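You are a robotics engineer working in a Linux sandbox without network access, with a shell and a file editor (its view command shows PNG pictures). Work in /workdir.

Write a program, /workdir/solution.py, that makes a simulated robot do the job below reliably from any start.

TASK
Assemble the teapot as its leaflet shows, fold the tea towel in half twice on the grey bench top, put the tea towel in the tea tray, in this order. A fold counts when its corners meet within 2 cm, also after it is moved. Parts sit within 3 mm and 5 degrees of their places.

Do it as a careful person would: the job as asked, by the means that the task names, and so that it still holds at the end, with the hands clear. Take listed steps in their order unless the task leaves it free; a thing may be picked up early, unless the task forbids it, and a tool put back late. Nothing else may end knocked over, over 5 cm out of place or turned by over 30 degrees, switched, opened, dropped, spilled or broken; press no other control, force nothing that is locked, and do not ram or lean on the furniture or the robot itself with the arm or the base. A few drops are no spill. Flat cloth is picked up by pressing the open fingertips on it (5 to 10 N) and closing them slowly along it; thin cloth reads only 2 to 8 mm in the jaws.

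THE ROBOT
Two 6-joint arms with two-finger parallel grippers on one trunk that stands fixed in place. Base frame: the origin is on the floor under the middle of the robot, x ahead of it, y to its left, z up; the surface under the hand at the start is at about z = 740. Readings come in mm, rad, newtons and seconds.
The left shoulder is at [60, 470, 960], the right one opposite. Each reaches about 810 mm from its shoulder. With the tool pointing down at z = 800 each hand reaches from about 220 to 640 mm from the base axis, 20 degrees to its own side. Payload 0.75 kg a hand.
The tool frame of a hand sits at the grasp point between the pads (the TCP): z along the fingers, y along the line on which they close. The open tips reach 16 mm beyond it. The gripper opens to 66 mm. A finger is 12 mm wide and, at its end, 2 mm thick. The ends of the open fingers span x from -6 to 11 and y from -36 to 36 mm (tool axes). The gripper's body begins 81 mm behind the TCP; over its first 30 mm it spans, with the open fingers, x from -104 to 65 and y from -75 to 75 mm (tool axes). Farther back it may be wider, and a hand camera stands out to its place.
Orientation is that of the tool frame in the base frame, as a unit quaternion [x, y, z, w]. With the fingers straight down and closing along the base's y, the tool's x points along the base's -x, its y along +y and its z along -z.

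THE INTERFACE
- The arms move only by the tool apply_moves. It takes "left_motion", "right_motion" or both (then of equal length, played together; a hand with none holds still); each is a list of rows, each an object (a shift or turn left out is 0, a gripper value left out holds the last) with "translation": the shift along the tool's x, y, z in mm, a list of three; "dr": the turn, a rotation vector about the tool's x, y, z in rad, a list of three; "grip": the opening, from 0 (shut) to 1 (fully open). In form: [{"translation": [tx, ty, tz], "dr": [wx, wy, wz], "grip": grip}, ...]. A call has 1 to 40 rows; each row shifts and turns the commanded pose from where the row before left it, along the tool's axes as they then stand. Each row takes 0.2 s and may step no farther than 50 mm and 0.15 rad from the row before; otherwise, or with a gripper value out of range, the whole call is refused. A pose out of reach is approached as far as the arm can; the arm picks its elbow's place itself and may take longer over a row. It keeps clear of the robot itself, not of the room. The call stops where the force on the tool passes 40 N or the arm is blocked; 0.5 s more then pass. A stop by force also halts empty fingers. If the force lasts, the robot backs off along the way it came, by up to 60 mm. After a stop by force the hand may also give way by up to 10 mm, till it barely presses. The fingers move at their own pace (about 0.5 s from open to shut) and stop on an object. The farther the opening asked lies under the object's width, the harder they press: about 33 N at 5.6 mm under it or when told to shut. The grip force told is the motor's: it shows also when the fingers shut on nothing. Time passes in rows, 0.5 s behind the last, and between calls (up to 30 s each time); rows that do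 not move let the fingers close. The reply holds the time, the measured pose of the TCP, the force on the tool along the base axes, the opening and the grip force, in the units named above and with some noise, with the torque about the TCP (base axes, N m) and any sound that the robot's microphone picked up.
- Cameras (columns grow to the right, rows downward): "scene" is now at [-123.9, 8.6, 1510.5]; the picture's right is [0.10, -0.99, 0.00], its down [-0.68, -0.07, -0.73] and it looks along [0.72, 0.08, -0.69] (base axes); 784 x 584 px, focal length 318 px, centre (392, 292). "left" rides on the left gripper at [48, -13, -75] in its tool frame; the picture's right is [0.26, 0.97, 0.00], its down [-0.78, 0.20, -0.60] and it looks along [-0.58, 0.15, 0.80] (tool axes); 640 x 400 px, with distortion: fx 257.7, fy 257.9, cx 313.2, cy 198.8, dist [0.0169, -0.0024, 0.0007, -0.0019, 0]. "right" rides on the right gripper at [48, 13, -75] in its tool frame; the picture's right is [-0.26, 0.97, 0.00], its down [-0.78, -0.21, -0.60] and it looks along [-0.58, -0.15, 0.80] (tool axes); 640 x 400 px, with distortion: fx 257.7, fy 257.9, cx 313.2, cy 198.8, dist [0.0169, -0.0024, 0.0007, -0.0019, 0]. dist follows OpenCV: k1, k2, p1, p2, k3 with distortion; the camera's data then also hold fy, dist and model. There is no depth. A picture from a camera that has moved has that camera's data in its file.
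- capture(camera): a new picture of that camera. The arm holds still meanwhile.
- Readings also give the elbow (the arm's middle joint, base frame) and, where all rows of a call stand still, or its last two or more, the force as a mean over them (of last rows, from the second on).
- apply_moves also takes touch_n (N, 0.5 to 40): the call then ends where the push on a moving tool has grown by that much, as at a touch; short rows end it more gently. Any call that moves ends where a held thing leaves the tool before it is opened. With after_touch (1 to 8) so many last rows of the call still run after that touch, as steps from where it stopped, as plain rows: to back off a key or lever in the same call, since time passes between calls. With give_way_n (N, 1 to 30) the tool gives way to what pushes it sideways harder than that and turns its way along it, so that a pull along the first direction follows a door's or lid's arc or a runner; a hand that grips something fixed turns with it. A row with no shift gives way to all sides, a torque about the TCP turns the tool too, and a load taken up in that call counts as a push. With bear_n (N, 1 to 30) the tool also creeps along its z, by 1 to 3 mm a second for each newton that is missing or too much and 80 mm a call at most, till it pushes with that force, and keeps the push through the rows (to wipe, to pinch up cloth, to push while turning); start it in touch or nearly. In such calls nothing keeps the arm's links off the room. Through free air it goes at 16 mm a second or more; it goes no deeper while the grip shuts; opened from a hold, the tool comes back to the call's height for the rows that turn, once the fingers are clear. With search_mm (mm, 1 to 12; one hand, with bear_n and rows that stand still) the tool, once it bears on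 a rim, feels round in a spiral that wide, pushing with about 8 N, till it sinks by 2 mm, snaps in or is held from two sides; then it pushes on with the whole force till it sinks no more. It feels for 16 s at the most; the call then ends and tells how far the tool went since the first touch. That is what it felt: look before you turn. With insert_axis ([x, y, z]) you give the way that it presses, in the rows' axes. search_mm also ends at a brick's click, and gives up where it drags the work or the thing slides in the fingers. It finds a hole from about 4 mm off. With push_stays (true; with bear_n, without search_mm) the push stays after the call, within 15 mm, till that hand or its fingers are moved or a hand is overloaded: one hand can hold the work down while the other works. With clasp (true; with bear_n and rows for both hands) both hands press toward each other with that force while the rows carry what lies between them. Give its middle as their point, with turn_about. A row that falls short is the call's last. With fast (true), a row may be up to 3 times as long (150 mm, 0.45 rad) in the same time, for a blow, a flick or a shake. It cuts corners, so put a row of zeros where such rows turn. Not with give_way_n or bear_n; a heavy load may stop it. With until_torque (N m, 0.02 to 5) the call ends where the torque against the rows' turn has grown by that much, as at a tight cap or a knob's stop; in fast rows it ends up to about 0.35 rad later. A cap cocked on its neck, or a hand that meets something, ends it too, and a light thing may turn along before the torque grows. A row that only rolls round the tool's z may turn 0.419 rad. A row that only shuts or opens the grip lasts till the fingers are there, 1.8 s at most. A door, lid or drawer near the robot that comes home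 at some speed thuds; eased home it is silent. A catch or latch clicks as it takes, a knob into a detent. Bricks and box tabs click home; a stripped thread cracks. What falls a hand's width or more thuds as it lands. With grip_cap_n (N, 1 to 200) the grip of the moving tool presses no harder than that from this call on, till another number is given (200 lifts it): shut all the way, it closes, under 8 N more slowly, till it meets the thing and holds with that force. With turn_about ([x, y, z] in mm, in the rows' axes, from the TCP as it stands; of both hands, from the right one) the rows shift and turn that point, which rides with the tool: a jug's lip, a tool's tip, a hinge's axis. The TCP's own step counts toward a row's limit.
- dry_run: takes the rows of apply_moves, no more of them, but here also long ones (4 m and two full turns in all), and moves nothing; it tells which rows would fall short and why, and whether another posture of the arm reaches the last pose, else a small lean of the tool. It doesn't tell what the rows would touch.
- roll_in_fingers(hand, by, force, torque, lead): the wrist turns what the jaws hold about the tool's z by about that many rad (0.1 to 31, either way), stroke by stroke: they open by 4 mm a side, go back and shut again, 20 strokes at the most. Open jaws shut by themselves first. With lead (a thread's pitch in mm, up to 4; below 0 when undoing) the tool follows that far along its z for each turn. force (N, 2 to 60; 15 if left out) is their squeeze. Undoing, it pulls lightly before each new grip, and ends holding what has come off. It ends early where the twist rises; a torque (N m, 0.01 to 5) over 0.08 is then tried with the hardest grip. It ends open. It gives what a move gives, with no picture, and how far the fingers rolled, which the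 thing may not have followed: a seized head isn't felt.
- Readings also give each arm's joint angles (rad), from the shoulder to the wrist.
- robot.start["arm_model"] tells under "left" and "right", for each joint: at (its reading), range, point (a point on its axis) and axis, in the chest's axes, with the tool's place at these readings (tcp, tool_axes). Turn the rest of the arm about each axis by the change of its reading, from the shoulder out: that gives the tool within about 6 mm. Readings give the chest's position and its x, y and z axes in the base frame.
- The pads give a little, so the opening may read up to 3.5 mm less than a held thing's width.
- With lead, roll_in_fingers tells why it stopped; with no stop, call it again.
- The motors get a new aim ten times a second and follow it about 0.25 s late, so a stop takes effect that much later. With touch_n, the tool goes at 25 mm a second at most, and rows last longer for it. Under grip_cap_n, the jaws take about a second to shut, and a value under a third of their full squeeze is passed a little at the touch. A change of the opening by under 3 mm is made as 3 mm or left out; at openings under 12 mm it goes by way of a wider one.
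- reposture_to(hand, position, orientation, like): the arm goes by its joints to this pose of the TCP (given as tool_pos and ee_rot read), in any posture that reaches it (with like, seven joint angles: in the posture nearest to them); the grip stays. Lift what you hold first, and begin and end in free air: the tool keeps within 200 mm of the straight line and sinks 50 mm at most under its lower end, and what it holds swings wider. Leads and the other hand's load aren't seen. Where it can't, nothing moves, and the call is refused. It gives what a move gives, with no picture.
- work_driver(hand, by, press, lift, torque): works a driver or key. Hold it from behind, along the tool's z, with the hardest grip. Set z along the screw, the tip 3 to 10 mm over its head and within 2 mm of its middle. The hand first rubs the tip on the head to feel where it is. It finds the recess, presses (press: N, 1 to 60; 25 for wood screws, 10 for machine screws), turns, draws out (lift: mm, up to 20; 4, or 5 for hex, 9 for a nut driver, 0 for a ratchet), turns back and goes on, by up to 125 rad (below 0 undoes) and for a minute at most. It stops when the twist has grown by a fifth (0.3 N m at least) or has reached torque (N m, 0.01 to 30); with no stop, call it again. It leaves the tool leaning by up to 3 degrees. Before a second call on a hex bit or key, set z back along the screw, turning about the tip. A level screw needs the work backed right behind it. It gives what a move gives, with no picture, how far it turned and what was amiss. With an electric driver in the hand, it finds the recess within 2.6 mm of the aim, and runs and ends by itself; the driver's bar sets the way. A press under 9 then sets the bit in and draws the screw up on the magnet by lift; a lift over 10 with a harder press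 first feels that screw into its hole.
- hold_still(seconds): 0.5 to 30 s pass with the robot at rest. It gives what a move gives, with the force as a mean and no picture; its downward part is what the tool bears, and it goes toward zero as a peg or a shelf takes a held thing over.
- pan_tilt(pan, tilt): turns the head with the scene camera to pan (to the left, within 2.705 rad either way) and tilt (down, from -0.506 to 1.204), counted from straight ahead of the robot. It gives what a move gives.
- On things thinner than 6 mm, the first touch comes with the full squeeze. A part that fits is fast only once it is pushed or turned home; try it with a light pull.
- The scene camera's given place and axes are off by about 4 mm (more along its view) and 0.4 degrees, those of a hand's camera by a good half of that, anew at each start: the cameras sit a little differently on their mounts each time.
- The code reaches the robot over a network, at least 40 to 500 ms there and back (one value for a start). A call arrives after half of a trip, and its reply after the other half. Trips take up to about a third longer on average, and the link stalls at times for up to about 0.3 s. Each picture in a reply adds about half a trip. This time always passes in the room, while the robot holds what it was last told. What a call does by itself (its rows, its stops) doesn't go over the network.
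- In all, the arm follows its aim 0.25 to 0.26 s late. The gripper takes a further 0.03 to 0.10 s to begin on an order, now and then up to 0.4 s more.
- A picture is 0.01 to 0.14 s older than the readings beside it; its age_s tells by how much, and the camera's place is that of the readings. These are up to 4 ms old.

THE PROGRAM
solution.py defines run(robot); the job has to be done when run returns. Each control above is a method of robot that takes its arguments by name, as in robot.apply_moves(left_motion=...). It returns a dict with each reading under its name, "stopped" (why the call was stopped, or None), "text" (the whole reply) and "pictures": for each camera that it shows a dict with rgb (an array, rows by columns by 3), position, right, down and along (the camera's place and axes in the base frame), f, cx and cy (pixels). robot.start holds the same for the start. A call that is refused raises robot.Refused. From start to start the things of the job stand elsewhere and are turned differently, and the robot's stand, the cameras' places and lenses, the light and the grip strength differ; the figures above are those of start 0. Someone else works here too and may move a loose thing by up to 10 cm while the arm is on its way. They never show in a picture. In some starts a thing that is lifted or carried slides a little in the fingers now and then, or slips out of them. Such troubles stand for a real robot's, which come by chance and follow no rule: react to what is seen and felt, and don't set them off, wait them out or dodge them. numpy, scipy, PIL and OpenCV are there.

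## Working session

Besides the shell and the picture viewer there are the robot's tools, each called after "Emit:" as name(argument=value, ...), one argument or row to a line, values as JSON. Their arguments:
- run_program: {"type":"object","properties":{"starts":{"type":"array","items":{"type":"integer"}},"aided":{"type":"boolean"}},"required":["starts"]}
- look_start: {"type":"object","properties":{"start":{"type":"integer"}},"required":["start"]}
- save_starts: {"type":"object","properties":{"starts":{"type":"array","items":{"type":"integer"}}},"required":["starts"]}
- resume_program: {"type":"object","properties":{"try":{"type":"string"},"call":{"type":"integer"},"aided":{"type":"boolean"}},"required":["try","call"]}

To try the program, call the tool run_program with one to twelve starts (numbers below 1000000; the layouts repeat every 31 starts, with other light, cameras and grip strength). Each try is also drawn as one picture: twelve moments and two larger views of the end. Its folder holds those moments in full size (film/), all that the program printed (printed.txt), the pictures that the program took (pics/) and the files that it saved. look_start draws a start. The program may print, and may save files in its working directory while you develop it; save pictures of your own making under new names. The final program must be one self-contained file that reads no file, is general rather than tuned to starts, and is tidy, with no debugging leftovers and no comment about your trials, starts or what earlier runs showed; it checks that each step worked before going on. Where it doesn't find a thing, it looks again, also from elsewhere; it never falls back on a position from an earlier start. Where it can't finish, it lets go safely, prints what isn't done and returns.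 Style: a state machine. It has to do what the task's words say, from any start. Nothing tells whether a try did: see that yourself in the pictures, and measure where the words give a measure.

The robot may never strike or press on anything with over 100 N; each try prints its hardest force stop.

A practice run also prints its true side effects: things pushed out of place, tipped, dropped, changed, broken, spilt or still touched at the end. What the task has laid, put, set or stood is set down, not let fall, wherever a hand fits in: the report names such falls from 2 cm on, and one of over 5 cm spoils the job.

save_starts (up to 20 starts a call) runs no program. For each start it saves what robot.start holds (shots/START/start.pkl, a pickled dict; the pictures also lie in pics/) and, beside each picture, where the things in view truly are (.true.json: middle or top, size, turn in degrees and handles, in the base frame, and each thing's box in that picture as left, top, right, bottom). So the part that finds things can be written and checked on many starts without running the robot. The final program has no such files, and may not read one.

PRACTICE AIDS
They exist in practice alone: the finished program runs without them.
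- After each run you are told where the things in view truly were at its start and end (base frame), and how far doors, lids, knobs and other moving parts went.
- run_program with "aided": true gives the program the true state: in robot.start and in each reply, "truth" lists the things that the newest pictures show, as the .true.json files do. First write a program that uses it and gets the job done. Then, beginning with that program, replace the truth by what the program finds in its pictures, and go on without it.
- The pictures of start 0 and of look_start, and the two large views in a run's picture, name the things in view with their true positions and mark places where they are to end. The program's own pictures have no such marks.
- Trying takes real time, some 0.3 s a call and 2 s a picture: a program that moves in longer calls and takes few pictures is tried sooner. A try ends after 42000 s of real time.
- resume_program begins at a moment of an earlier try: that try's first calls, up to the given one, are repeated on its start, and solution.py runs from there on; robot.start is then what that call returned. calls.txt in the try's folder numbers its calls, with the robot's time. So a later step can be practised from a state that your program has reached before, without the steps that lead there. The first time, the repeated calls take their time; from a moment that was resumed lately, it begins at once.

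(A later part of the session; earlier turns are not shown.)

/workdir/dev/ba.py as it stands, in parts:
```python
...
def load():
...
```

View /tmp/m.png

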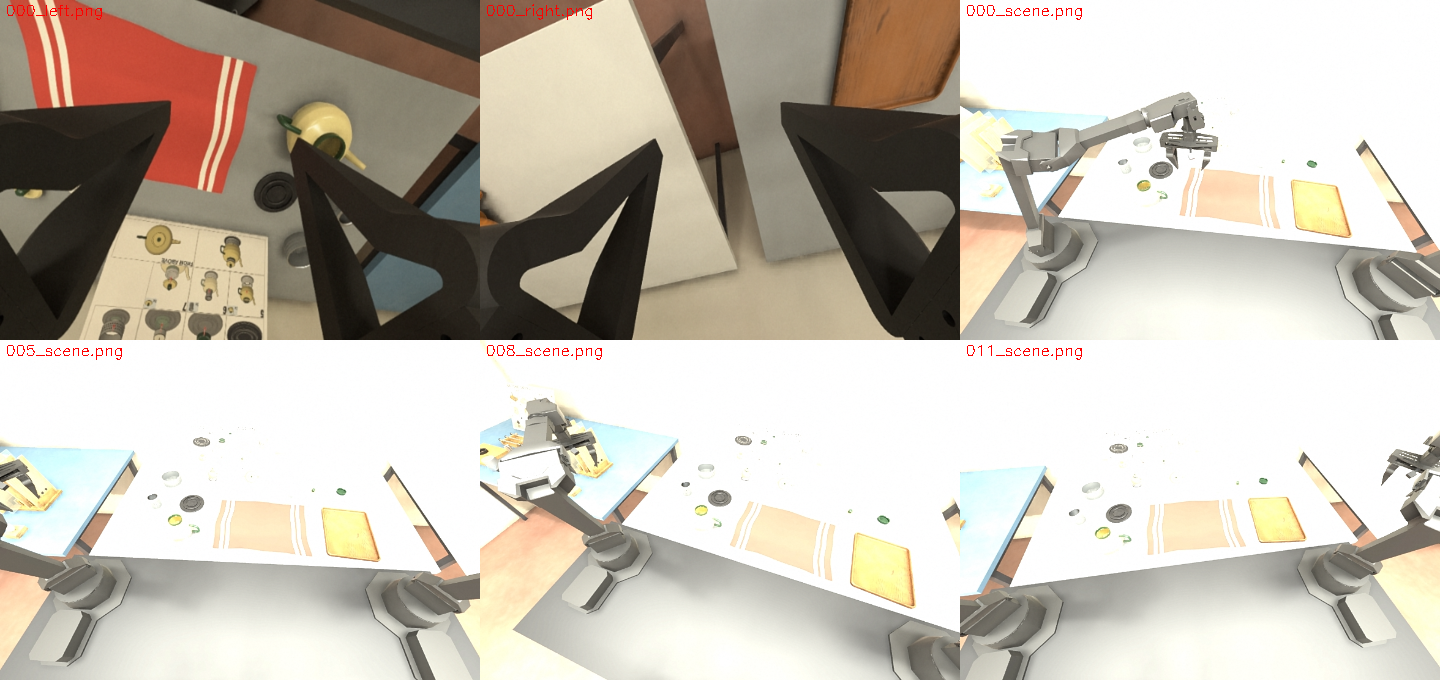

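Emit:
run_program(
  starts=[1096,1097,1098,1099,1100,1101,1102,1103,1104,1105,1106,1107],
)

```text
start 1096: the program ran to its end; ended at 1135 s after 464 calls; force stops 0; side effects: none; picture: runs/129_start1096/film.png
truly, at the start (base frame, mm): teapot warmer base middle [525.0, 490.0, 746.0], turned -65.0 degrees; candle dish middle [544.0, -56.0, 746.0], turned -173.0 degrees; tealight middle [623.0, 127.0, 748.0], turned 75.0 degrees; warmer ring middle [615.0, 712.0, 762.0], turned 11.0 degrees; enamel teapot middle [253.0, 528.0, 786.0], turned 76.0 degrees; tea strainer middle [481.0, 635.0, 773.0], turned 27.0 degrees; teapot lid middle [471.0, -335.0, 756.0], turned -98.0 degrees; tea towel middle [385.0, 201.0, 741.0], its own corners [[236.0, -4.0, 742.0], [518.0, -6.0, 741.0], [527.0, 397.0, 741.0], [245.0, 399.0, 744.0]], 100% lying open; grey bench top top [550.0, 200.0, 740.0], turned -90.0 degrees; tray top [335.0, -148.0, 746.0], turned -92.0 degrees; tea tray middle [335.0, -148.0, 749.0], turned -92.0 degrees
truly, at the end (base frame, mm): teapot warmer base middle [525.0, 490.0, 746.0], turned -65.0 degrees; warmer ring middle [524.0, 490.0, 768.0], turned -37.0 degrees; enamel teapot middle [524.0, 489.0, 831.0], turned 0.0 degrees; tea strainer middle [524.0, 490.0, 855.0], turned -26.0 degrees; teapot lid middle [524.0, 491.0, 897.0], turned -4.0 degrees; tea towel middle [328.0, -150.0, 750.0], its own corners [[238.0, -72.0, 749.0], [242.0, -72.0, 747.0], [242.0, -75.0, 752.0], [241.0, -73.0, 750.0]], 27% lying open; grey bench top top [550.0, 200.0, 740.0], turned -90.0 degrees; tray top [335.0, -148.0, 746.0], turned -92.0 degrees
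go_to_part: the strainer is not where it was
go_to_part: no hand can stand the strainer up
All done.

start 1097: the program ran to its end; ended at 1026 s after 430 calls; force stops 0; side effects: none; picture: runs/129_start1097/film.png
truly, at the start (base frame, mm): teapot warmer base middle [492.0, 349.0, 746.0], turned -116.0 degrees; candle dish middle [615.0, 22.0, 746.0], turned -83.0 degrees; tealight middle [616.0, -94.0, 748.0], turned 94.0 degrees; warmer ring middle [566.0, 573.0, 762.0], turned -157.0 degrees; enamel teapot middle [322.0, 425.0, 786.0], turned -91.0 degrees; tea strainer middle [452.0, 526.0, 773.0], turned -83.0 degrees; teapot lid middle [664.0, -460.0, 756.0], turned 72.0 degrees; tea towel middle [435.0, 51.0, 741.0], its own corners [[286.0, -154.0, 742.0], [568.0, -156.0, 741.0], [577.0, 247.0, 741.0], [295.0, 249.0, 744.0]], 100% lying open; grey bench top top [600.0, 50.0, 740.0], turned -90.0 degrees; tray top [375.0, -272.0, 746.0], turned -87.0 degrees; teapot leaflet middle [772.0, 332.0, 873.0], turned -97.0 degrees
truly, at the end (base frame, mm): teapot warmer base middle [536.0, 406.0, 746.0], turned -115.0 degrees; warmer ring middle [535.0, 406.0, 768.0], turned -176.0 degrees; enamel teapot middle [536.0, 406.0, 831.0], turned 179.0 degrees; tea strainer middle [536.0, 406.0, 855.0], turned -84.0 degrees; teapot lid middle [536.0, 406.0, 897.0], turned 180.0 degrees; tea towel middle [380.0, -264.0, 750.0], its own corners [[290.0, -184.0, 749.0], [296.0, -185.0, 747.0], [294.0, -192.0, 752.0], [289.0, -188.0, 750.0]], 27% lying open; grey bench top top [600.0, 50.0, 740.0], turned -90.0 degrees; tray top [375.0, -272.0, 746.0], turned -87.0 degrees
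All done.

start 1098: the program ran to its end; ended at 997 s after 449 calls; force stops 0; side effects: none; picture: runs/129_start1098/film.png
truly, at the start (base frame, mm): teapot warmer base middle [535.0, 355.0, 746.0], turned -75.0 degrees; candle dish middle [581.0, -249.0, 746.0], turned -135.0 degrees; tealight middle [619.0, -162.0, 748.0], turned -42.0 degrees; warmer ring middle [643.0, 562.0, 762.0], turned -27.0 degrees; enamel teapot middle [351.0, 380.0, 786.0], turned -74.0 degrees; tea strainer middle [453.0, 603.0, 773.0], turned 159.0 degrees; teapot lid middle [585.0, -343.0, 756.0], turned 22.0 degrees; tea towel middle [399.0, 53.0, 741.0], its own corners [[265.0, -161.0, 741.0], [545.0, -144.0, 741.0], [527.0, 258.0, 741.0], [246.0, 241.0, 743.0]], 100% lying open; grey bench top top [600.0, 50.0, 740.0], turned -90.0 degrees; tray top [391.0, -301.0, 746.0], turned -93.0 degrees; tea tray middle [391.0, -301.0, 749.0], turned -93.0 degrees; teapot leaflet middle [788.0, 157.0, 873.0], turned -106.0 degrees
truly, at the end (base frame, mm): teapot warmer base middle [535.0, 355.0, 746.0], turned -75.0 degrees; warmer ring middle [534.0, 355.0, 768.0], turned -67.0 degrees; enamel teapot middle [534.0, 356.0, 831.0], turned 180.0 degrees; tea strainer middle [534.0, 356.0, 855.0], turned 128.0 degrees; teapot lid middle [535.0, 356.0, 897.0], turned 118.0 degrees; tea towel middle [394.0, -293.0, 750.0], its own corners [[316.0, -204.0, 749.0], [321.0, -205.0, 747.0], [319.0, -207.0, 752.0], [316.0, -204.0, 750.0]], 27% lying open; grey bench top top [600.0, 50.0, 740.0], turned -90.0 degrees; tray top [391.0, -301.0, 746.0], turned -93.0 degrees
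All done.

start 1099: the program ran to its end; ended at 1015 s after 446 calls; force stops 0; side effects: none; picture: runs/129_start1099/film.png
truly, at the start (base frame, mm): teapot warmer base middle [594.0, 262.0, 746.0], turned -177.0 degrees; candle dish middle [656.0, -136.0, 746.0], turned 19.0 degrees; tealight middle [759.0, -390.0, 748.0], turned 161.0 degrees; warmer ring middle [571.0, 498.0, 762.0], turned -63.0 degrees; enamel teapot middle [326.0, 302.0, 786.0], turned -80.0 degrees; tea strainer middle [425.0, 519.0, 773.0], turned -10.0 degrees; teapot lid middle [640.0, -254.0, 756.0], turned -170.0 degrees; tea towel middle [435.0, -49.0, 741.0], its own corners [[286.0, -254.0, 742.0], [568.0, -256.0, 741.0], [577.0, 147.0, 741.0], [295.0, 149.0, 744.0]], 100% lying open; grey bench top top [600.0, -50.0, 740.0], turned -90.0 degrees; tray top [421.0, -378.0, 746.0], turned -91.0 degrees; tea tray middle [421.0, -378.0, 749.0], turned -91.0 degrees
truly, at the end (base frame, mm): teapot warmer base middle [594.0, 262.0, 746.0], turned -177.0 degrees; warmer ring middle [593.0, 262.0, 768.0], turned -86.0 degrees; enamel teapot middle [593.0, 262.0, 831.0], turned 180.0 degrees; tea strainer middle [593.0, 262.0, 855.0], turned -39.0 degrees; teapot lid middle [593.0, 262.0, 897.0], turned -95.0 degrees; tea towel middle [423.0, -375.0, 750.0], its own corners [[337.0, -293.0, 748.0], [343.0, -293.0, 747.0], [341.0, -297.0, 752.0], [337.0, -297.0, 750.0]], 27% lying open; grey bench top top [600.0, -50.0, 740.0], turned -90.0 degrees; tray top [421.0, -378.0, 746.0], turned -91.0 degrees
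All done.

start 1100: the program ran to its end; ended at 1138 s after 509 calls; force stops 0; side effects: none; picture: runs/129_start1100/film.png
truly, at the start (base frame, mm): teapot warmer base middle [439.0, 345.0, 746.0], turned -5.0 degrees; candle dish middle [554.0, -118.0, 746.0], turned 101.0 degrees; tealight middle [561.0, -231.0, 748.0], turned 138.0 degrees; warmer ring middle [544.0, 502.0, 762.0], turned -105.0 degrees; enamel teapot middle [257.0, 368.0, 786.0], turned -88.0 degrees; tea strainer middle [397.0, 517.0, 773.0], turned -123.0 degrees; teapot lid middle [634.0, -397.0, 756.0], turned -74.0 degrees; tea towel middle [385.0, 51.0, 741.0], its own corners [[236.0, -154.0, 742.0], [518.0, -156.0, 741.0], [527.0, 247.0, 741.0], [245.0, 249.0, 744.0]], 100% lying open; grey bench top top [550.0, 50.0, 740.0], turned -90.0 degrees; tray top [341.0, -276.0, 746.0], turned -84.0 degrees; tea tray middle [341.0, -276.0, 749.0], turned -84.0 degrees; teapot leaflet middle [747.0, 328.0, 873.0], turned -87.0 degrees
truly, at the end (base frame, mm): teapot warmer base middle [439.0, 345.0, 746.0], turned -5.0 degrees; warmer ring middle [439.0, 345.0, 768.0], turned -126.0 degrees; enamel teapot middle [438.0, 346.0, 831.0], turned 180.0 degrees; tea strainer middle [438.0, 346.0, 855.0], turned -144.0 degrees; teapot lid middle [438.0, 346.0, 897.0], turned 22.0 degrees; tea towel middle [336.0, -273.0, 750.0], its own corners [[239.0, -204.0, 749.0], [243.0, -205.0, 747.0], [242.0, -208.0, 752.0], [239.0, -206.0, 750.0]], 26% lying open; grey bench top top [550.0, 50.0, 740.0], turned -90.0 degrees; tray top [341.0, -276.0, 746.0], turned -84.0 degrees
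seat_part: stopped in row 6 (left hand): the held thing left the tool; the commanded pose is now the measured one
All done.

start 1101: the program ran to its end; ended at 1026 s after 465 calls; force stops 0; side effects: none; picture: runs/129_start1101/film.png
truly, at the start (base frame, mm): teapot warmer base middle [522.0, 301.0, 746.0], turned -57.0 degrees; candle dish middle [621.0, -113.0, 746.0], turned -37.0 degrees; tealight middle [668.0, -352.0, 748.0], turned 43.0 degrees; warmer ring middle [605.0, 514.0, 762.0], turned -173.0 degrees; enamel teapot middle [309.0, 396.0, 786.0], turned -87.0 degrees; tea strainer middle [479.0, 461.0, 773.0], turned 159.0 degrees; teapot lid middle [595.0, -461.0, 756.0], turned 149.0 degrees; tea towel middle [391.0, -21.0, 741.0], its own corners [[244.0, -226.0, 741.0], [525.0, -227.0, 741.0], [531.0, 175.0, 741.0], [250.0, 176.0, 743.0]], 100% lying open; grey bench top top [550.0, 0.0, 740.0], turned -90.0 degrees; tray top [334.0, -352.0, 746.0], turned -98.0 degrees; tea tray middle [334.0, -352.0, 749.0], turned -98.0 degrees
truly, at the end (base frame, mm): teapot warmer base middle [522.0, 301.0, 746.0], turned -57.0 degrees; warmer ring middle [522.0, 302.0, 768.0], turned 162.0 degrees; enamel teapot middle [522.0, 302.0, 831.0], turned -179.0 degrees; tea strainer middle [522.0, 302.0, 855.0], turned 141.0 degrees; teapot lid middle [522.0, 303.0, 897.0], turned -112.0 degrees; tea towel middle [332.0, -348.0, 750.0], its own corners [[254.0, -258.0, 749.0], [258.0, -259.0, 747.0], [259.0, -263.0, 752.0], [255.0, -258.0, 750.0]], 27% lying open; grey bench top top [550.0, 0.0, 740.0], turned -90.0 degrees; tray top [334.0, -352.0, 746.0], turned -98.0 degrees
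All done.

start 1102: the program ran to its end; ended at 1156 s after 456 calls; force stops 0; side effects: none; picture: runs/129_start1102/film.png
truly, at the start (base frame, mm): teapot warmer base middle [611.0, 353.0, 746.0], turned 84.0 degrees; candle dish middle [737.0, -279.0, 746.0], turned -118.0 degrees; tealight middle [647.0, -98.0, 748.0], turned -150.0 degrees; warmer ring middle [574.0, 534.0, 762.0], turned -158.0 degrees; enamel teapot middle [326.0, 433.0, 786.0], turned -85.0 degrees; tea strainer middle [461.0, 518.0, 773.0], turned -95.0 degrees; teapot lid middle [647.0, -495.0, 756.0], turned -93.0 degrees; tea towel middle [435.0, 51.0, 741.0], its own corners [[286.0, -154.0, 742.0], [568.0, -156.0, 741.0], [577.0, 247.0, 741.0], [295.0, 249.0, 744.0]], 100% lying open; grey bench top top [600.0, 50.0, 740.0], turned -90.0 degrees; tray top [390.0, -284.0, 746.0], turned -84.0 degrees
truly, at the end (base frame, mm): teapot warmer base middle [611.0, 353.0, 746.0], turned 84.0 degrees; warmer ring middle [612.0, 353.0, 768.0], turned 180.0 degrees; enamel teapot middle [613.0, 353.0, 831.0], turned -166.0 degrees; tea strainer middle [612.0, 353.0, 855.0], turned -114.0 degrees; teapot lid middle [611.0, 354.0, 897.0], turned 13.0 degrees; tea towel middle [396.0, -299.0, 750.0], its own corners [[293.0, -243.0, 748.0], [299.0, -242.0, 747.0], [299.0, -240.0, 752.0], [293.0, -238.0, 750.0]], 26% lying open; grey bench top top [600.0, 50.0, 740.0], turned -90.0 degrees; tray top [390.0, -284.0, 746.0], turned -84.0 degrees
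All done.

start 1103: the program ran to its end; ended at 1255 s after 473 calls; force stops 0; side effects: none; picture: runs/129_start1103/film.png
truly, at the start (base frame, mm): teapot warmer base middle [506.0, 309.0, 746.0], turned 39.0 degrees; candle dish middle [389.0, -526.0, 746.0], turned 17.0 degrees; tealight middle [650.0, -307.0, 748.0], turned 134.0 degrees; warmer ring middle [496.0, 531.0, 762.0], turned -19.0 degrees; enamel teapot middle [316.0, 357.0, 786.0], turned -101.0 degrees; tea strainer middle [355.0, 525.0, 773.0], turned 101.0 degrees; teapot lid middle [723.0, -214.0, 756.0], turned 25.0 degrees; tea towel middle [351.0, 12.0, 741.0], its own corners [[204.0, -194.0, 741.0], [486.0, -194.0, 741.0], [491.0, 208.0, 741.0], [210.0, 209.0, 744.0]], 100% lying open; grey bench top top [550.0, 0.0, 740.0], turned -90.0 degrees; tray top [369.0, -339.0, 746.0], turned -94.0 degrees; tea tray middle [369.0, -339.0, 749.0], turned -94.0 degrees
truly, at the end (base frame, mm): teapot warmer base middle [505.0, 309.0, 746.0], turned 39.0 degrees; warmer ring middle [505.0, 309.0, 768.0], turned -47.0 degrees; enamel teapot middle [505.0, 310.0, 831.0], turned -177.0 degrees; tea strainer middle [506.0, 310.0, 855.0], turned 71.0 degrees; teapot lid middle [506.0, 310.0, 897.0], turned 155.0 degrees; tea towel middle [378.0, -292.0, 750.0], its own corners [[284.0, -220.0, 749.0], [289.0, -220.0, 747.0], [293.0, -223.0, 752.0], [279.0, -224.0, 749.0]], 27% lying open; grey bench top top [550.0, 0.0, 740.0], turned -90.0 degrees; tray top [384.0, -293.0, 746.0], turned -86.0 degrees
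seat_part: stopped in row 7 (left hand): the held thing left the tool; the commanded pose is now the measured one
All done.

start 1104: the program ran to its end; ended at 1089 s after 479 calls; force stops 0; side effects: none; picture: runs/129_start1104/film.png
truly, at the start (base frame, mm): teapot warmer base middle [499.0, 242.0, 746.0], turned -80.0 degrees; candle dish middle [614.0, -101.0, 746.0], turned -106.0 degrees; tealight middle [628.0, -295.0, 748.0], turned -111.0 degrees; warmer ring middle [637.0, 284.0, 762.0], turned 87.0 degrees; enamel teapot middle [319.0, 336.0, 786.0], turned -93.0 degrees; tea strainer middle [518.0, 369.0, 773.0], turned 123.0 degrees; teapot lid middle [753.0, -448.0, 756.0], turned 83.0 degrees; tea towel middle [435.0, -49.0, 741.0], its own corners [[286.0, -254.0, 742.0], [568.0, -256.0, 741.0], [577.0, 147.0, 741.0], [295.0, 149.0, 744.0]], 100% lying open; grey bench top top [600.0, -50.0, 740.0], turned -90.0 degrees; tray top [410.0, -398.0, 746.0], turned -109.0 degrees; tea tray middle [410.0, -398.0, 749.0], turned -109.0 degrees
truly, at the end (base frame, mm): teapot warmer base middle [499.0, 242.0, 746.0], turned -80.0 degrees; warmer ring middle [498.0, 243.0, 768.0], turned 35.0 degrees; enamel teapot middle [499.0, 244.0, 831.0], turned 179.0 degrees; tea strainer middle [499.0, 244.0, 855.0], turned 168.0 degrees; teapot lid middle [500.0, 244.0, 897.0], turned 171.0 degrees; tea towel middle [408.0, -392.0, 750.0], its own corners [[336.0, -299.0, 749.0], [340.0, -302.0, 747.0], [337.0, -303.0, 752.0], [331.0, -300.0, 749.0]], 28% lying open; grey bench top top [600.0, -50.0, 740.0], turned -90.0 degrees; tray top [410.0, -398.0, 746.0], turned -109.0 degrees; tea tray middle [410.0, -398.0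, 749.0], turned -109.0 degrees
All done.

start 1105: the program ran to its end; ended at 1076 s after 473 calls; force stops 0; side effects: none; picture: runs/129_start1105/film.png
truly, at the start (base frame, mm): teapot warmer base middle [485.0, 288.0, 746.0], turned -86.0 degrees; candle dish middle [571.0, -536.0, 746.0], turned 150.0 degrees; tealight middle [604.0, -372.0, 748.0], turned 16.0 degrees; warmer ring middle [521.0, 502.0, 762.0], turned 143.0 degrees; enamel teapot middle [333.0, 326.0, 786.0], turned -85.0 degrees; tea strainer middle [612.0, 244.0, 773.0], turned 35.0 degrees; teapot lid middle [664.0, -139.0, 756.0], turned 142.0 degrees; tea towel middle [402.0, 4.0, 741.0], its own corners [[284.0, -219.0, 742.0], [563.0, -182.0, 741.0], [514.0, 218.0, 741.0], [236.0, 180.0, 743.0]], 100% lying open; grey bench top top [600.0, 0.0, 740.0], turned -90.0 degrees; tray top [380.0, -347.0, 746.0], turned -90.0 degrees; tea tray middle [380.0, -347.0, 749.0], turned -90.0 degrees; teapot leaflet middle [812.0, 194.0, 873.0], turned -87.0 degrees
truly, at the end (base frame, mm): teapot warmer base middle [485.0, 288.0, 746.0], turned -86.0 degrees; warmer ring middle [485.0, 287.0, 768.0], turned 117.0 degrees; enamel teapot middle [485.0, 287.0, 831.0], turned -177.0 degrees; tea strainer middle [485.0, 287.0, 855.0], turned 34.0 degrees; teapot lid middle [486.0, 288.0, 897.0], turned -158.0 degrees; tea towel middle [377.0, -342.0, 750.0], its own corners [[287.0, -265.0, 749.0], [292.0, -265.0, 747.0], [291.0, -268.0, 752.0], [290.0, -266.0, 750.0]], 27% lying open; grey bench top top [600.0, 0.0, 740.0], turned -90.0 degrees; tray top [380.0, -347.0, 746.0], turned -90.0 degrees
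All done.

start 1106: the program ran to its end; ended at 969 s after 427 calls; force stops 0; side effects: none; picture: runs/129_start1106/film.png
truly, at the start (base frame, mm): teapot warmer base middle [476.0, 445.0, 746.0], turned -99.0 degrees; candle dish middle [668.0, -205.0, 746.0], turned 22.0 degrees; tealight middle [607.0, 69.0, 748.0], turned 16.0 degrees; warmer ring middle [620.0, 483.0, 762.0], turned -83.0 degrees; enamel teapot middle [326.0, 463.0, 786.0], turned -91.0 degrees; tea strainer middle [552.0, 617.0, 773.0], turned -90.0 degrees; teapot lid middle [630.0, -96.0, 756.0], turned 90.0 degrees; tea towel middle [398.0, 168.0, 741.0], its own corners [[251.0, -37.0, 741.0], [532.0, -38.0, 741.0], [538.0, 364.0, 741.0], [257.0, 365.0, 744.0]], 100% lying open; grey bench top top [600.0, 150.0, 740.0], turned -90.0 degrees; tray top [391.0, -238.0, 746.0], turned -76.0 degrees; tea tray middle [391.0, -238.0, 749.0], turned -76.0 degrees
truly, at the end (base frame, mm): teapot warmer base middle [476.0, 445.0, 746.0], turned -99.0 degrees; warmer ring middle [475.0, 446.0, 768.0], turned -86.0 degrees; enamel teapot middle [477.0, 445.0, 831.0], turned 179.0 degrees; tea strainer middle [477.0, 445.0, 855.0], turned -110.0 degrees; teapot lid middle [476.0, 445.0, 897.0], turned 176.0 degrees; tea towel middle [398.0, -230.0, 750.0], its own corners [[304.0, -164.0, 748.0], [307.0, -163.0, 747.0], [305.0, -166.0, 752.0], [304.0, -164.0, 750.0]], 27% lying open; grey bench top top [600.0, 150.0, 740.0], turned -90.0 degrees; tray top [391.0, -238.0, 746.0], turned -76.0 degrees
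All done.

start 1107: the program ran to its end; ended at 1033 s after 450 calls; force stops 0; side effects: none; picture: runs/129_start1107/film.png
truly, at the start (base frame, mm): teapot warmer base middle [526.0, 269.0, 746.0], turned -86.0 degrees; candle dish middle [667.0, -383.0, 746.0], turned -68.0 degrees; tealight middle [656.0, -231.0, 748.0], turned -42.0 degrees; warmer ring middle [554.0, 408.0, 762.0], turned -84.0 degrees; enamel teapot middle [317.0, 357.0, 786.0], turned -99.0 degrees; tea strainer middle [546.0, 564.0, 773.0], turned 48.0 degrees; teapot lid middle [736.0, -273.0, 756.0], turned -8.0 degrees; tea towel middle [363.0, -2.0, 741.0], its own corners [[222.0, -211.0, 741.0], [503.0, -204.0, 741.0], [498.0, 199.0, 741.0], [217.0, 191.0, 744.0]], 100% lying open; grey bench top top [550.0, 0.0, 740.0], turned -90.0 degrees; tray top [403.0, -397.0, 746.0], turned -78.0 degrees; teapot leaflet middle [811.0, 105.0, 873.0], turned -90.0 degrees
truly, at the end (base frame, mm): teapot warmer base middle [526.0, 269.0, 746.0], turned -86.0 degrees; warmer ring middle [525.0, 269.0, 768.0], turned -102.0 degrees; enamel teapot middle [526.0, 270.0, 831.0], turned -180.0 degrees; tea strainer middle [526.0, 270.0, 855.0], turned 13.0 degrees; teapot lid middle [526.0, 270.0, 897.0], turned 59.0 degrees; tea towel middle [404.0, -389.0, 750.0], its own corners [[299.0, -330.0, 749.0], [304.0, -329.0, 747.0], [307.0, -334.0, 752.0], [302.0, -335.0, 750.0]], 28% lying open; grey bench top top [550.0, 0.0, 740.0], turned -90.0 degrees; tray top [403.0, -397.0, 746.0], turned -78.0 degrees; tea tray middle [403.0, -397.0, 749.0], turned -78.0 degrees
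All done.
```

View /workdir/runs/129_start1096/film.png

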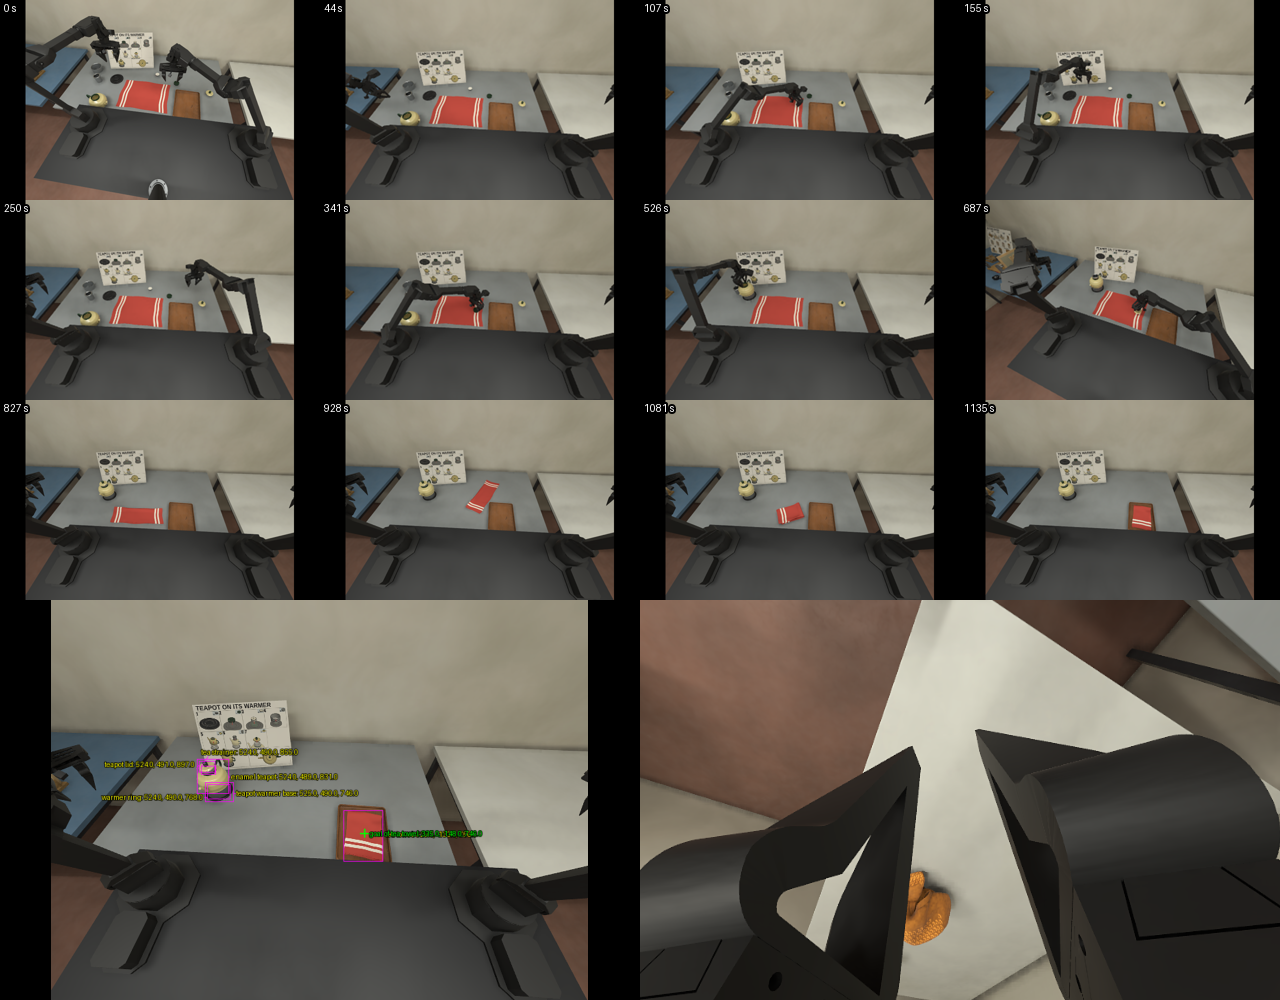

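```bash
cd /workdir && for s in 1096 1097 1103; do echo == $s; ls runs/129_start$s/pics/*.png | xargs -n1 basename | sed 's/.png//' | tr '\n' ' '; echo; done; cat dev/mont.py; grep -n -i "left the tool" runs/129_start110[03]/calls.txt runs/128_start108[89]/calls.txt | cut -c1-220; head -5 runs/129_start1103/calls.txt | cut -c1-200
```

```text
== 1096
000_left 000_right 000_scene 005_scene 008_left 010_left 013_left 015_left 018_left 021_left 025_right 028_right 031_right 033_right 036_right 038_right 129_scene 132_right 149_right 151_right 161_left 178_left 180_left 182_left 193_left 196_left 210_left 213_left 215_left 222_left 225_left 238_left 241_left 243_left 250_left 253_left 261_left 263_left 265_left 275_left 278_left 281_scene 283_scene 286_left 288_left 291_left 294_left 298_left 314_left 316_left 318_left 324_left 332_left 336_right 343_right 346_right 355_left 365_left 367_left 369_left 379_left 382_scene 384_left 386_left 387_right 389_right 398_left 399_right 408_scene 423_scene 437_scene 439_left 441_left 456_right 464_right 466_right 478_scene 491_scene 493_right 495_right 511_scene 513_scene 
== 1097
000_left 000_right 000_scene 005_scene 008_left 010_left 013_left 015_left 018_left 021_left 025_right 028_right 030_right 033_right 035_right 038_right 129_scene 132_left 144_left 147_left 149_left 157_left 162_right 174_right 176_right 186_left 199_left 201_left 203_left 214_left 217_left 226_left 228_left 230_left 241_left 244_left 252_left 254_left 256_left 265_left 269_left 278_left 280_left 282_left 290_left 297_left 302_right 318_right 320_right 330_left 339_left 341_left 343_left 355_left 358_scene 360_left 362_left 363_right 365_right 376_left 377_right 385_scene 401_scene 403_left 405_left 422_right 429_right 431_right 444_scene 457_scene 459_right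 461_right 477_scene 479_scene 
== 1103
000_left 000_right 000_scene 005_scene 008_left 010_left 013_left 016_left 018_left 021_left 025_right 028_right 030_right 033_right 035_right 038_right 121_scene 124_right 133_right 135_right 146_left 160_left 162_left 164_left 176_left 181_right 197_right 199_right 209_left 218_left 220_left 222_left 234_left 237_left 249_left 251_left 253_left 265_left 268_left 276_left 280_scene 283_left 291_left 293_left 296_left 308_left 312_left 322_left 324_left 326_left 331_left 338_left 342_right 356_right 358_right 368_left 382_left 384_left 387_left 397_left 400_scene 402_left 404_left 405_right 407_right 419_left 420_right 428_scene 440_scene 442_left 444_left 456_right 464_right 466_right 478_scene 489_scene 491_right 493_right 509_scene 520_scene 522_scene 
import sys,cv2,numpy as np,os
# usage: mont.py out cols scale rot files...
out,cols,sc,rot=sys.argv[1],int(sys.argv[2]),float(sys.argv[3]),int(sys.argv[4])
ims=[]
for f in sys.argv[5:]:
    im=cv2.imread(f)
    if rot and 'scene' not in f: im=im[::-1,::-1].copy()
    if im.shape[1]==784: im=im[100:500,72:712].copy()
    im=cv2.resize(im,(int(640*sc),int(400*sc)),interpolation=cv2.INTER_CUBIC if sc>1 else cv2.INTER_AREA)
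    cv2.putText(im,os.path.basename(f)[:-4],(5,15),0,0.5,(0,255,255),1)
    ims.append(im)
while len(ims)%cols: ims.append(ims[0]*0)
cv2.imwrite(out,np.vstack([np.hstack(ims[i:i+cols]) for i in range(0,len(ims),cols)]))
1 1.2 s apply_moves
2 7.6 s apply_moves
3 9.1 s pan_tilt
4 9.6 s capture
5 30.4 s apply_moves
```

```bash
cd /workdir && python - <<'E'
import cv2,numpy as np,json
d='runs/129_start1096/pics/'
def crop(n,P=(500,600,760),h=60):
    im=cv2.imread(d+n+'.png');j=json.load(open(d+n+'.json'))
    v=np.array(P)-j['position'];x,y,z=[v@np.array(j[k]) for k in('right','down','along')]
    t=cv2.resize(cv2.getRectSubPix(im,(2*h+40,2*h),(j['cx']+j['f']*x/z,j['cy']+j['f']*y/z)),(480,360),interpolation=cv2.INTER_LANCZOS4)
    cv2.putText(t,n,(5,15),0,0.5,(0,255,255),1);return t
def hand(n):
    t=cv2.resize(cv2.imread(d+n+'.png')[::-1,::-1],(480,300));cv2.putText(t,n,(5,15),0,0.5,(0,255,255),1);return t
cv2.imwrite('/tmp/m.png',np.vstack([np.hstack([crop(n) for n in('129_scene','281_scene','283_scene')]),
 np.hstack([hand(n) for n in('275_left','278_left','286_left')]),np.hstack([hand(n) for n in('288_left','294_left','298_left')])]))
E
```

```text
(no output)
```

View /tmp/m.png

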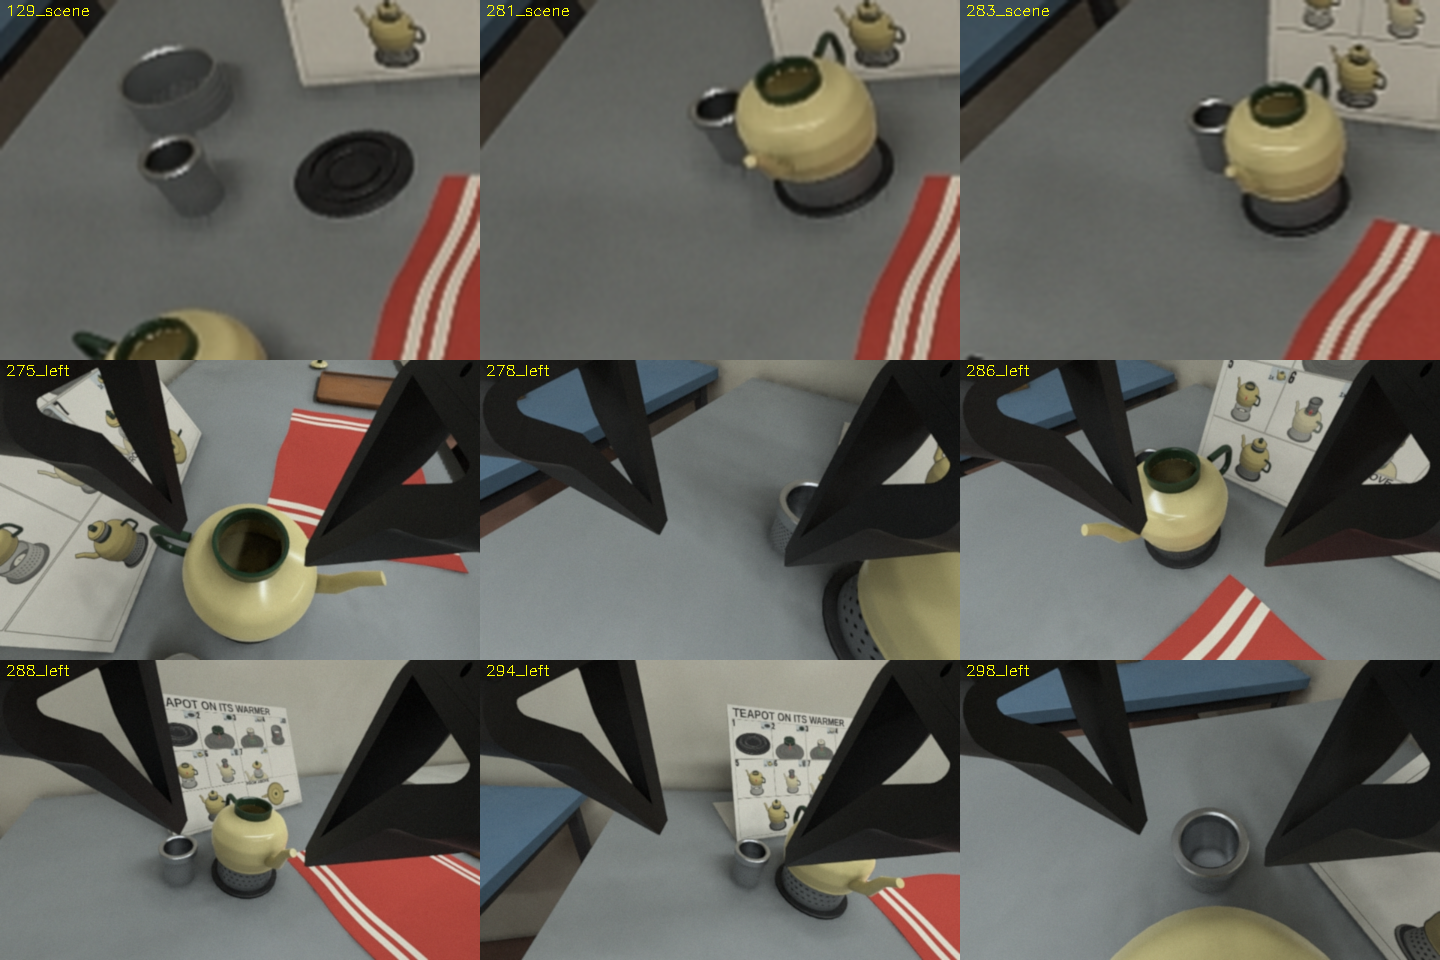

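```bash
cd /workdir && a=runs/129_start1097/pics; b=runs/129_start1103/pics; python dev/mont.py /tmp/m2.png 3 0.75 1 $a/005_scene.png $a/129_scene.png $a/358_scene.png $b/121_scene.png $b/400_scene.png $b/428_scene.png $b/440_scene.png $b/478_scene.png $b/489_scene.png $b/509_scene.png $b/520_scene.png $b/491_right.png
```

```text
(no output)
```

View /tmp/m2.png

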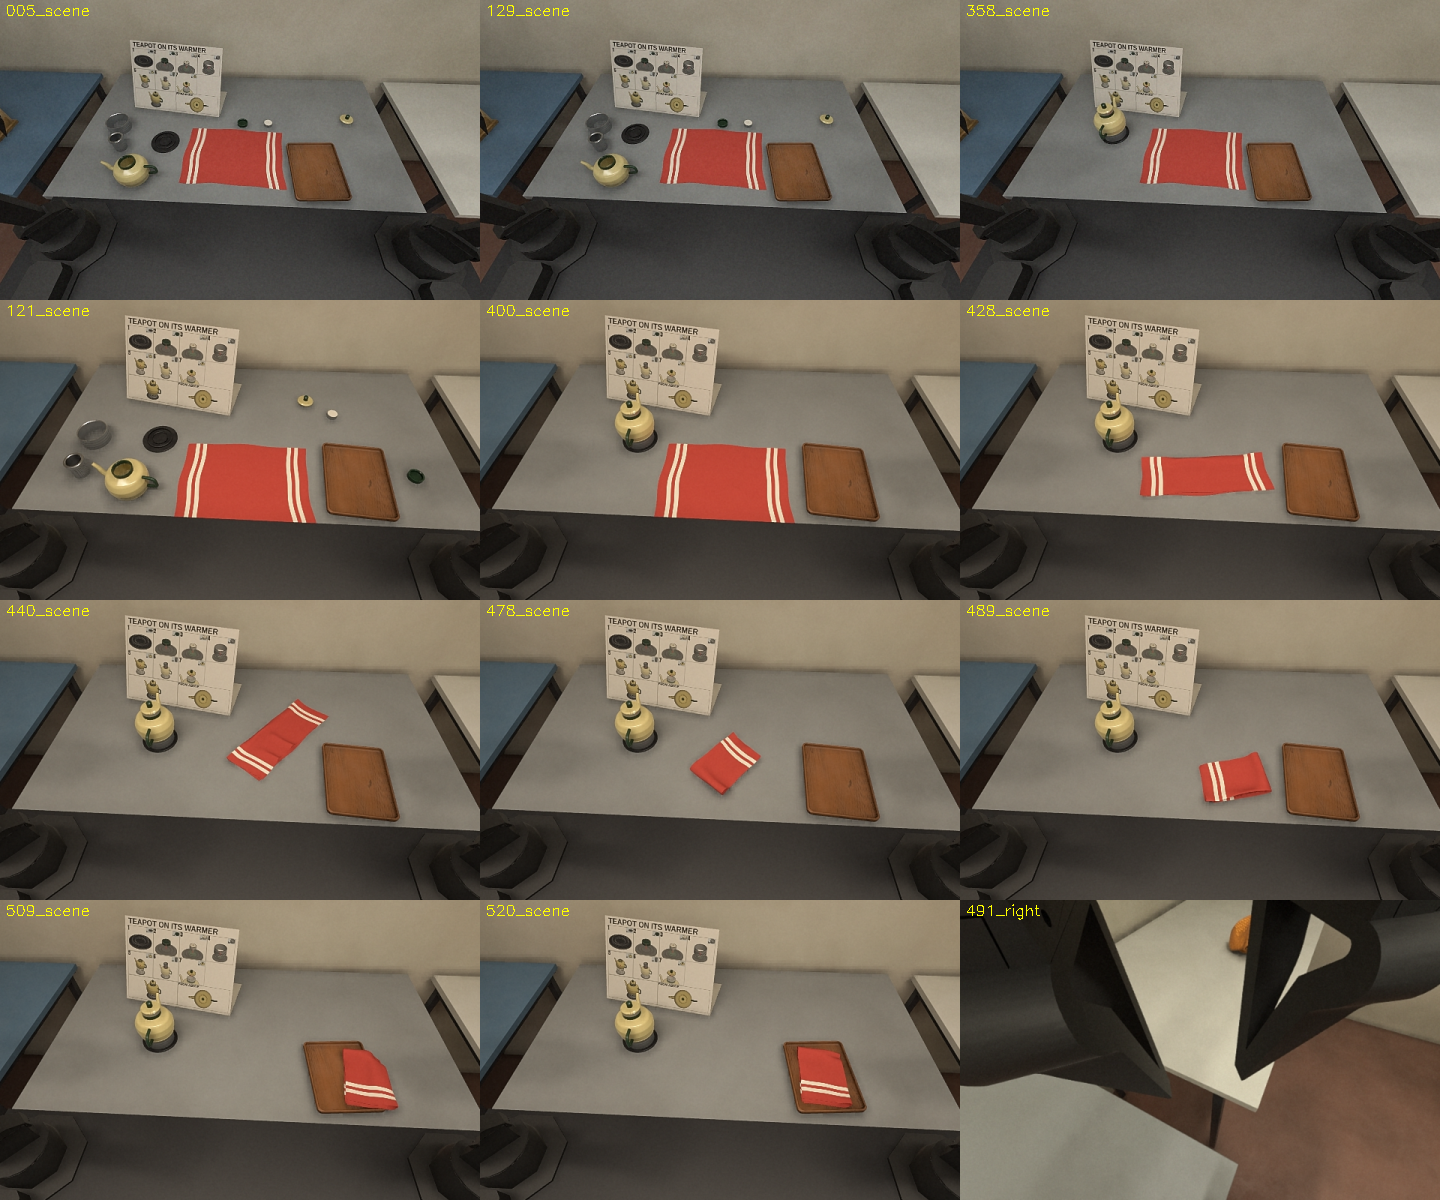

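```bash
cd /workdir && b=runs/129_start1103/pics; python dev/mont.py /tmp/m2.png 2 1 1 $b/493_right.png $b/495_right.png runs/129_start1101/pics/$(ls runs/129_start1101/pics | grep right.png | tail -1) runs/129_start1105/pics/$(ls runs/129_start1105/pics | grep right.png | tail -1) 2>&1 | tail -1; ls $b | tail -14; tail -42 runs/129_start1103/calls.txt | tr '\n' ';'
```

```text
TypeError: 'NoneType' object is not subscriptable
478_scene.json
478_scene.png
489_scene.json
489_scene.png
491_right.json
491_right.png
493_right.json
493_right.png
509_scene.json
509_scene.png
520_scene.json
520_scene.png
522_scene.json
522_scene.png
432 1134.9 s apply_moves;433 1137.8 s apply_moves;434 1139.3 s apply_moves;435 1148.3 s apply_moves;436 1152.8 s apply_moves;437 1155.4 s apply_moves;438 1163.3 s apply_moves;439 1164.8 s pan_tilt;440 1165.2 s capture;441 1168.0 s apply_moves;442 1168.6 s capture;443 1173.9 s apply_moves;444 1174.3 s capture;445 1176.8 s apply_moves;446 1179.0 s apply_moves;447 1181.6 s apply_moves;448 1183.2 s apply_moves;449 1184.8 s apply_moves;450 1186.4 s apply_moves;451 1190.0 s apply_moves;452 1191.4 s apply_moves;453 1193.8 s apply_moves;454 1200.8 s apply_moves;455 1206.6 s apply_moves;456 1208.6 s apply_moves;457 1211.8 s apply_moves;458 1217.6 s apply_moves;459 1219.1 s pan_tilt;460 1219.6 s capture;461 1222.8 s apply_moves;462 1227.0 s apply_moves;463 1229.1 s apply_moves;464 1231.6 s apply_moves;465 1233.2 s apply_moves;466 1234.8 s apply_moves;467 1238.6 s apply_moves;468 1241.2 s apply_moves;469 1249.2 s apply_moves;470 1250.7 s pan_tilt;471 1251.1 s capture;472 1253.7 s pan_tilt;473 1254.3 s capture;
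```

```bash
cd /workdir && b=runs/129_start1103/pics; python dev/mont.py /tmp/m2.png 2 1 1 $b/491_right.png $b/493_right.png runs/129_start1101/pics/$(ls runs/129_start1101/pics | grep right.png | tail -1) runs/129_start1105/pics/$(ls runs/129_start1105/pics | grep right.png | tail -1)
```

```text
(no output)
```

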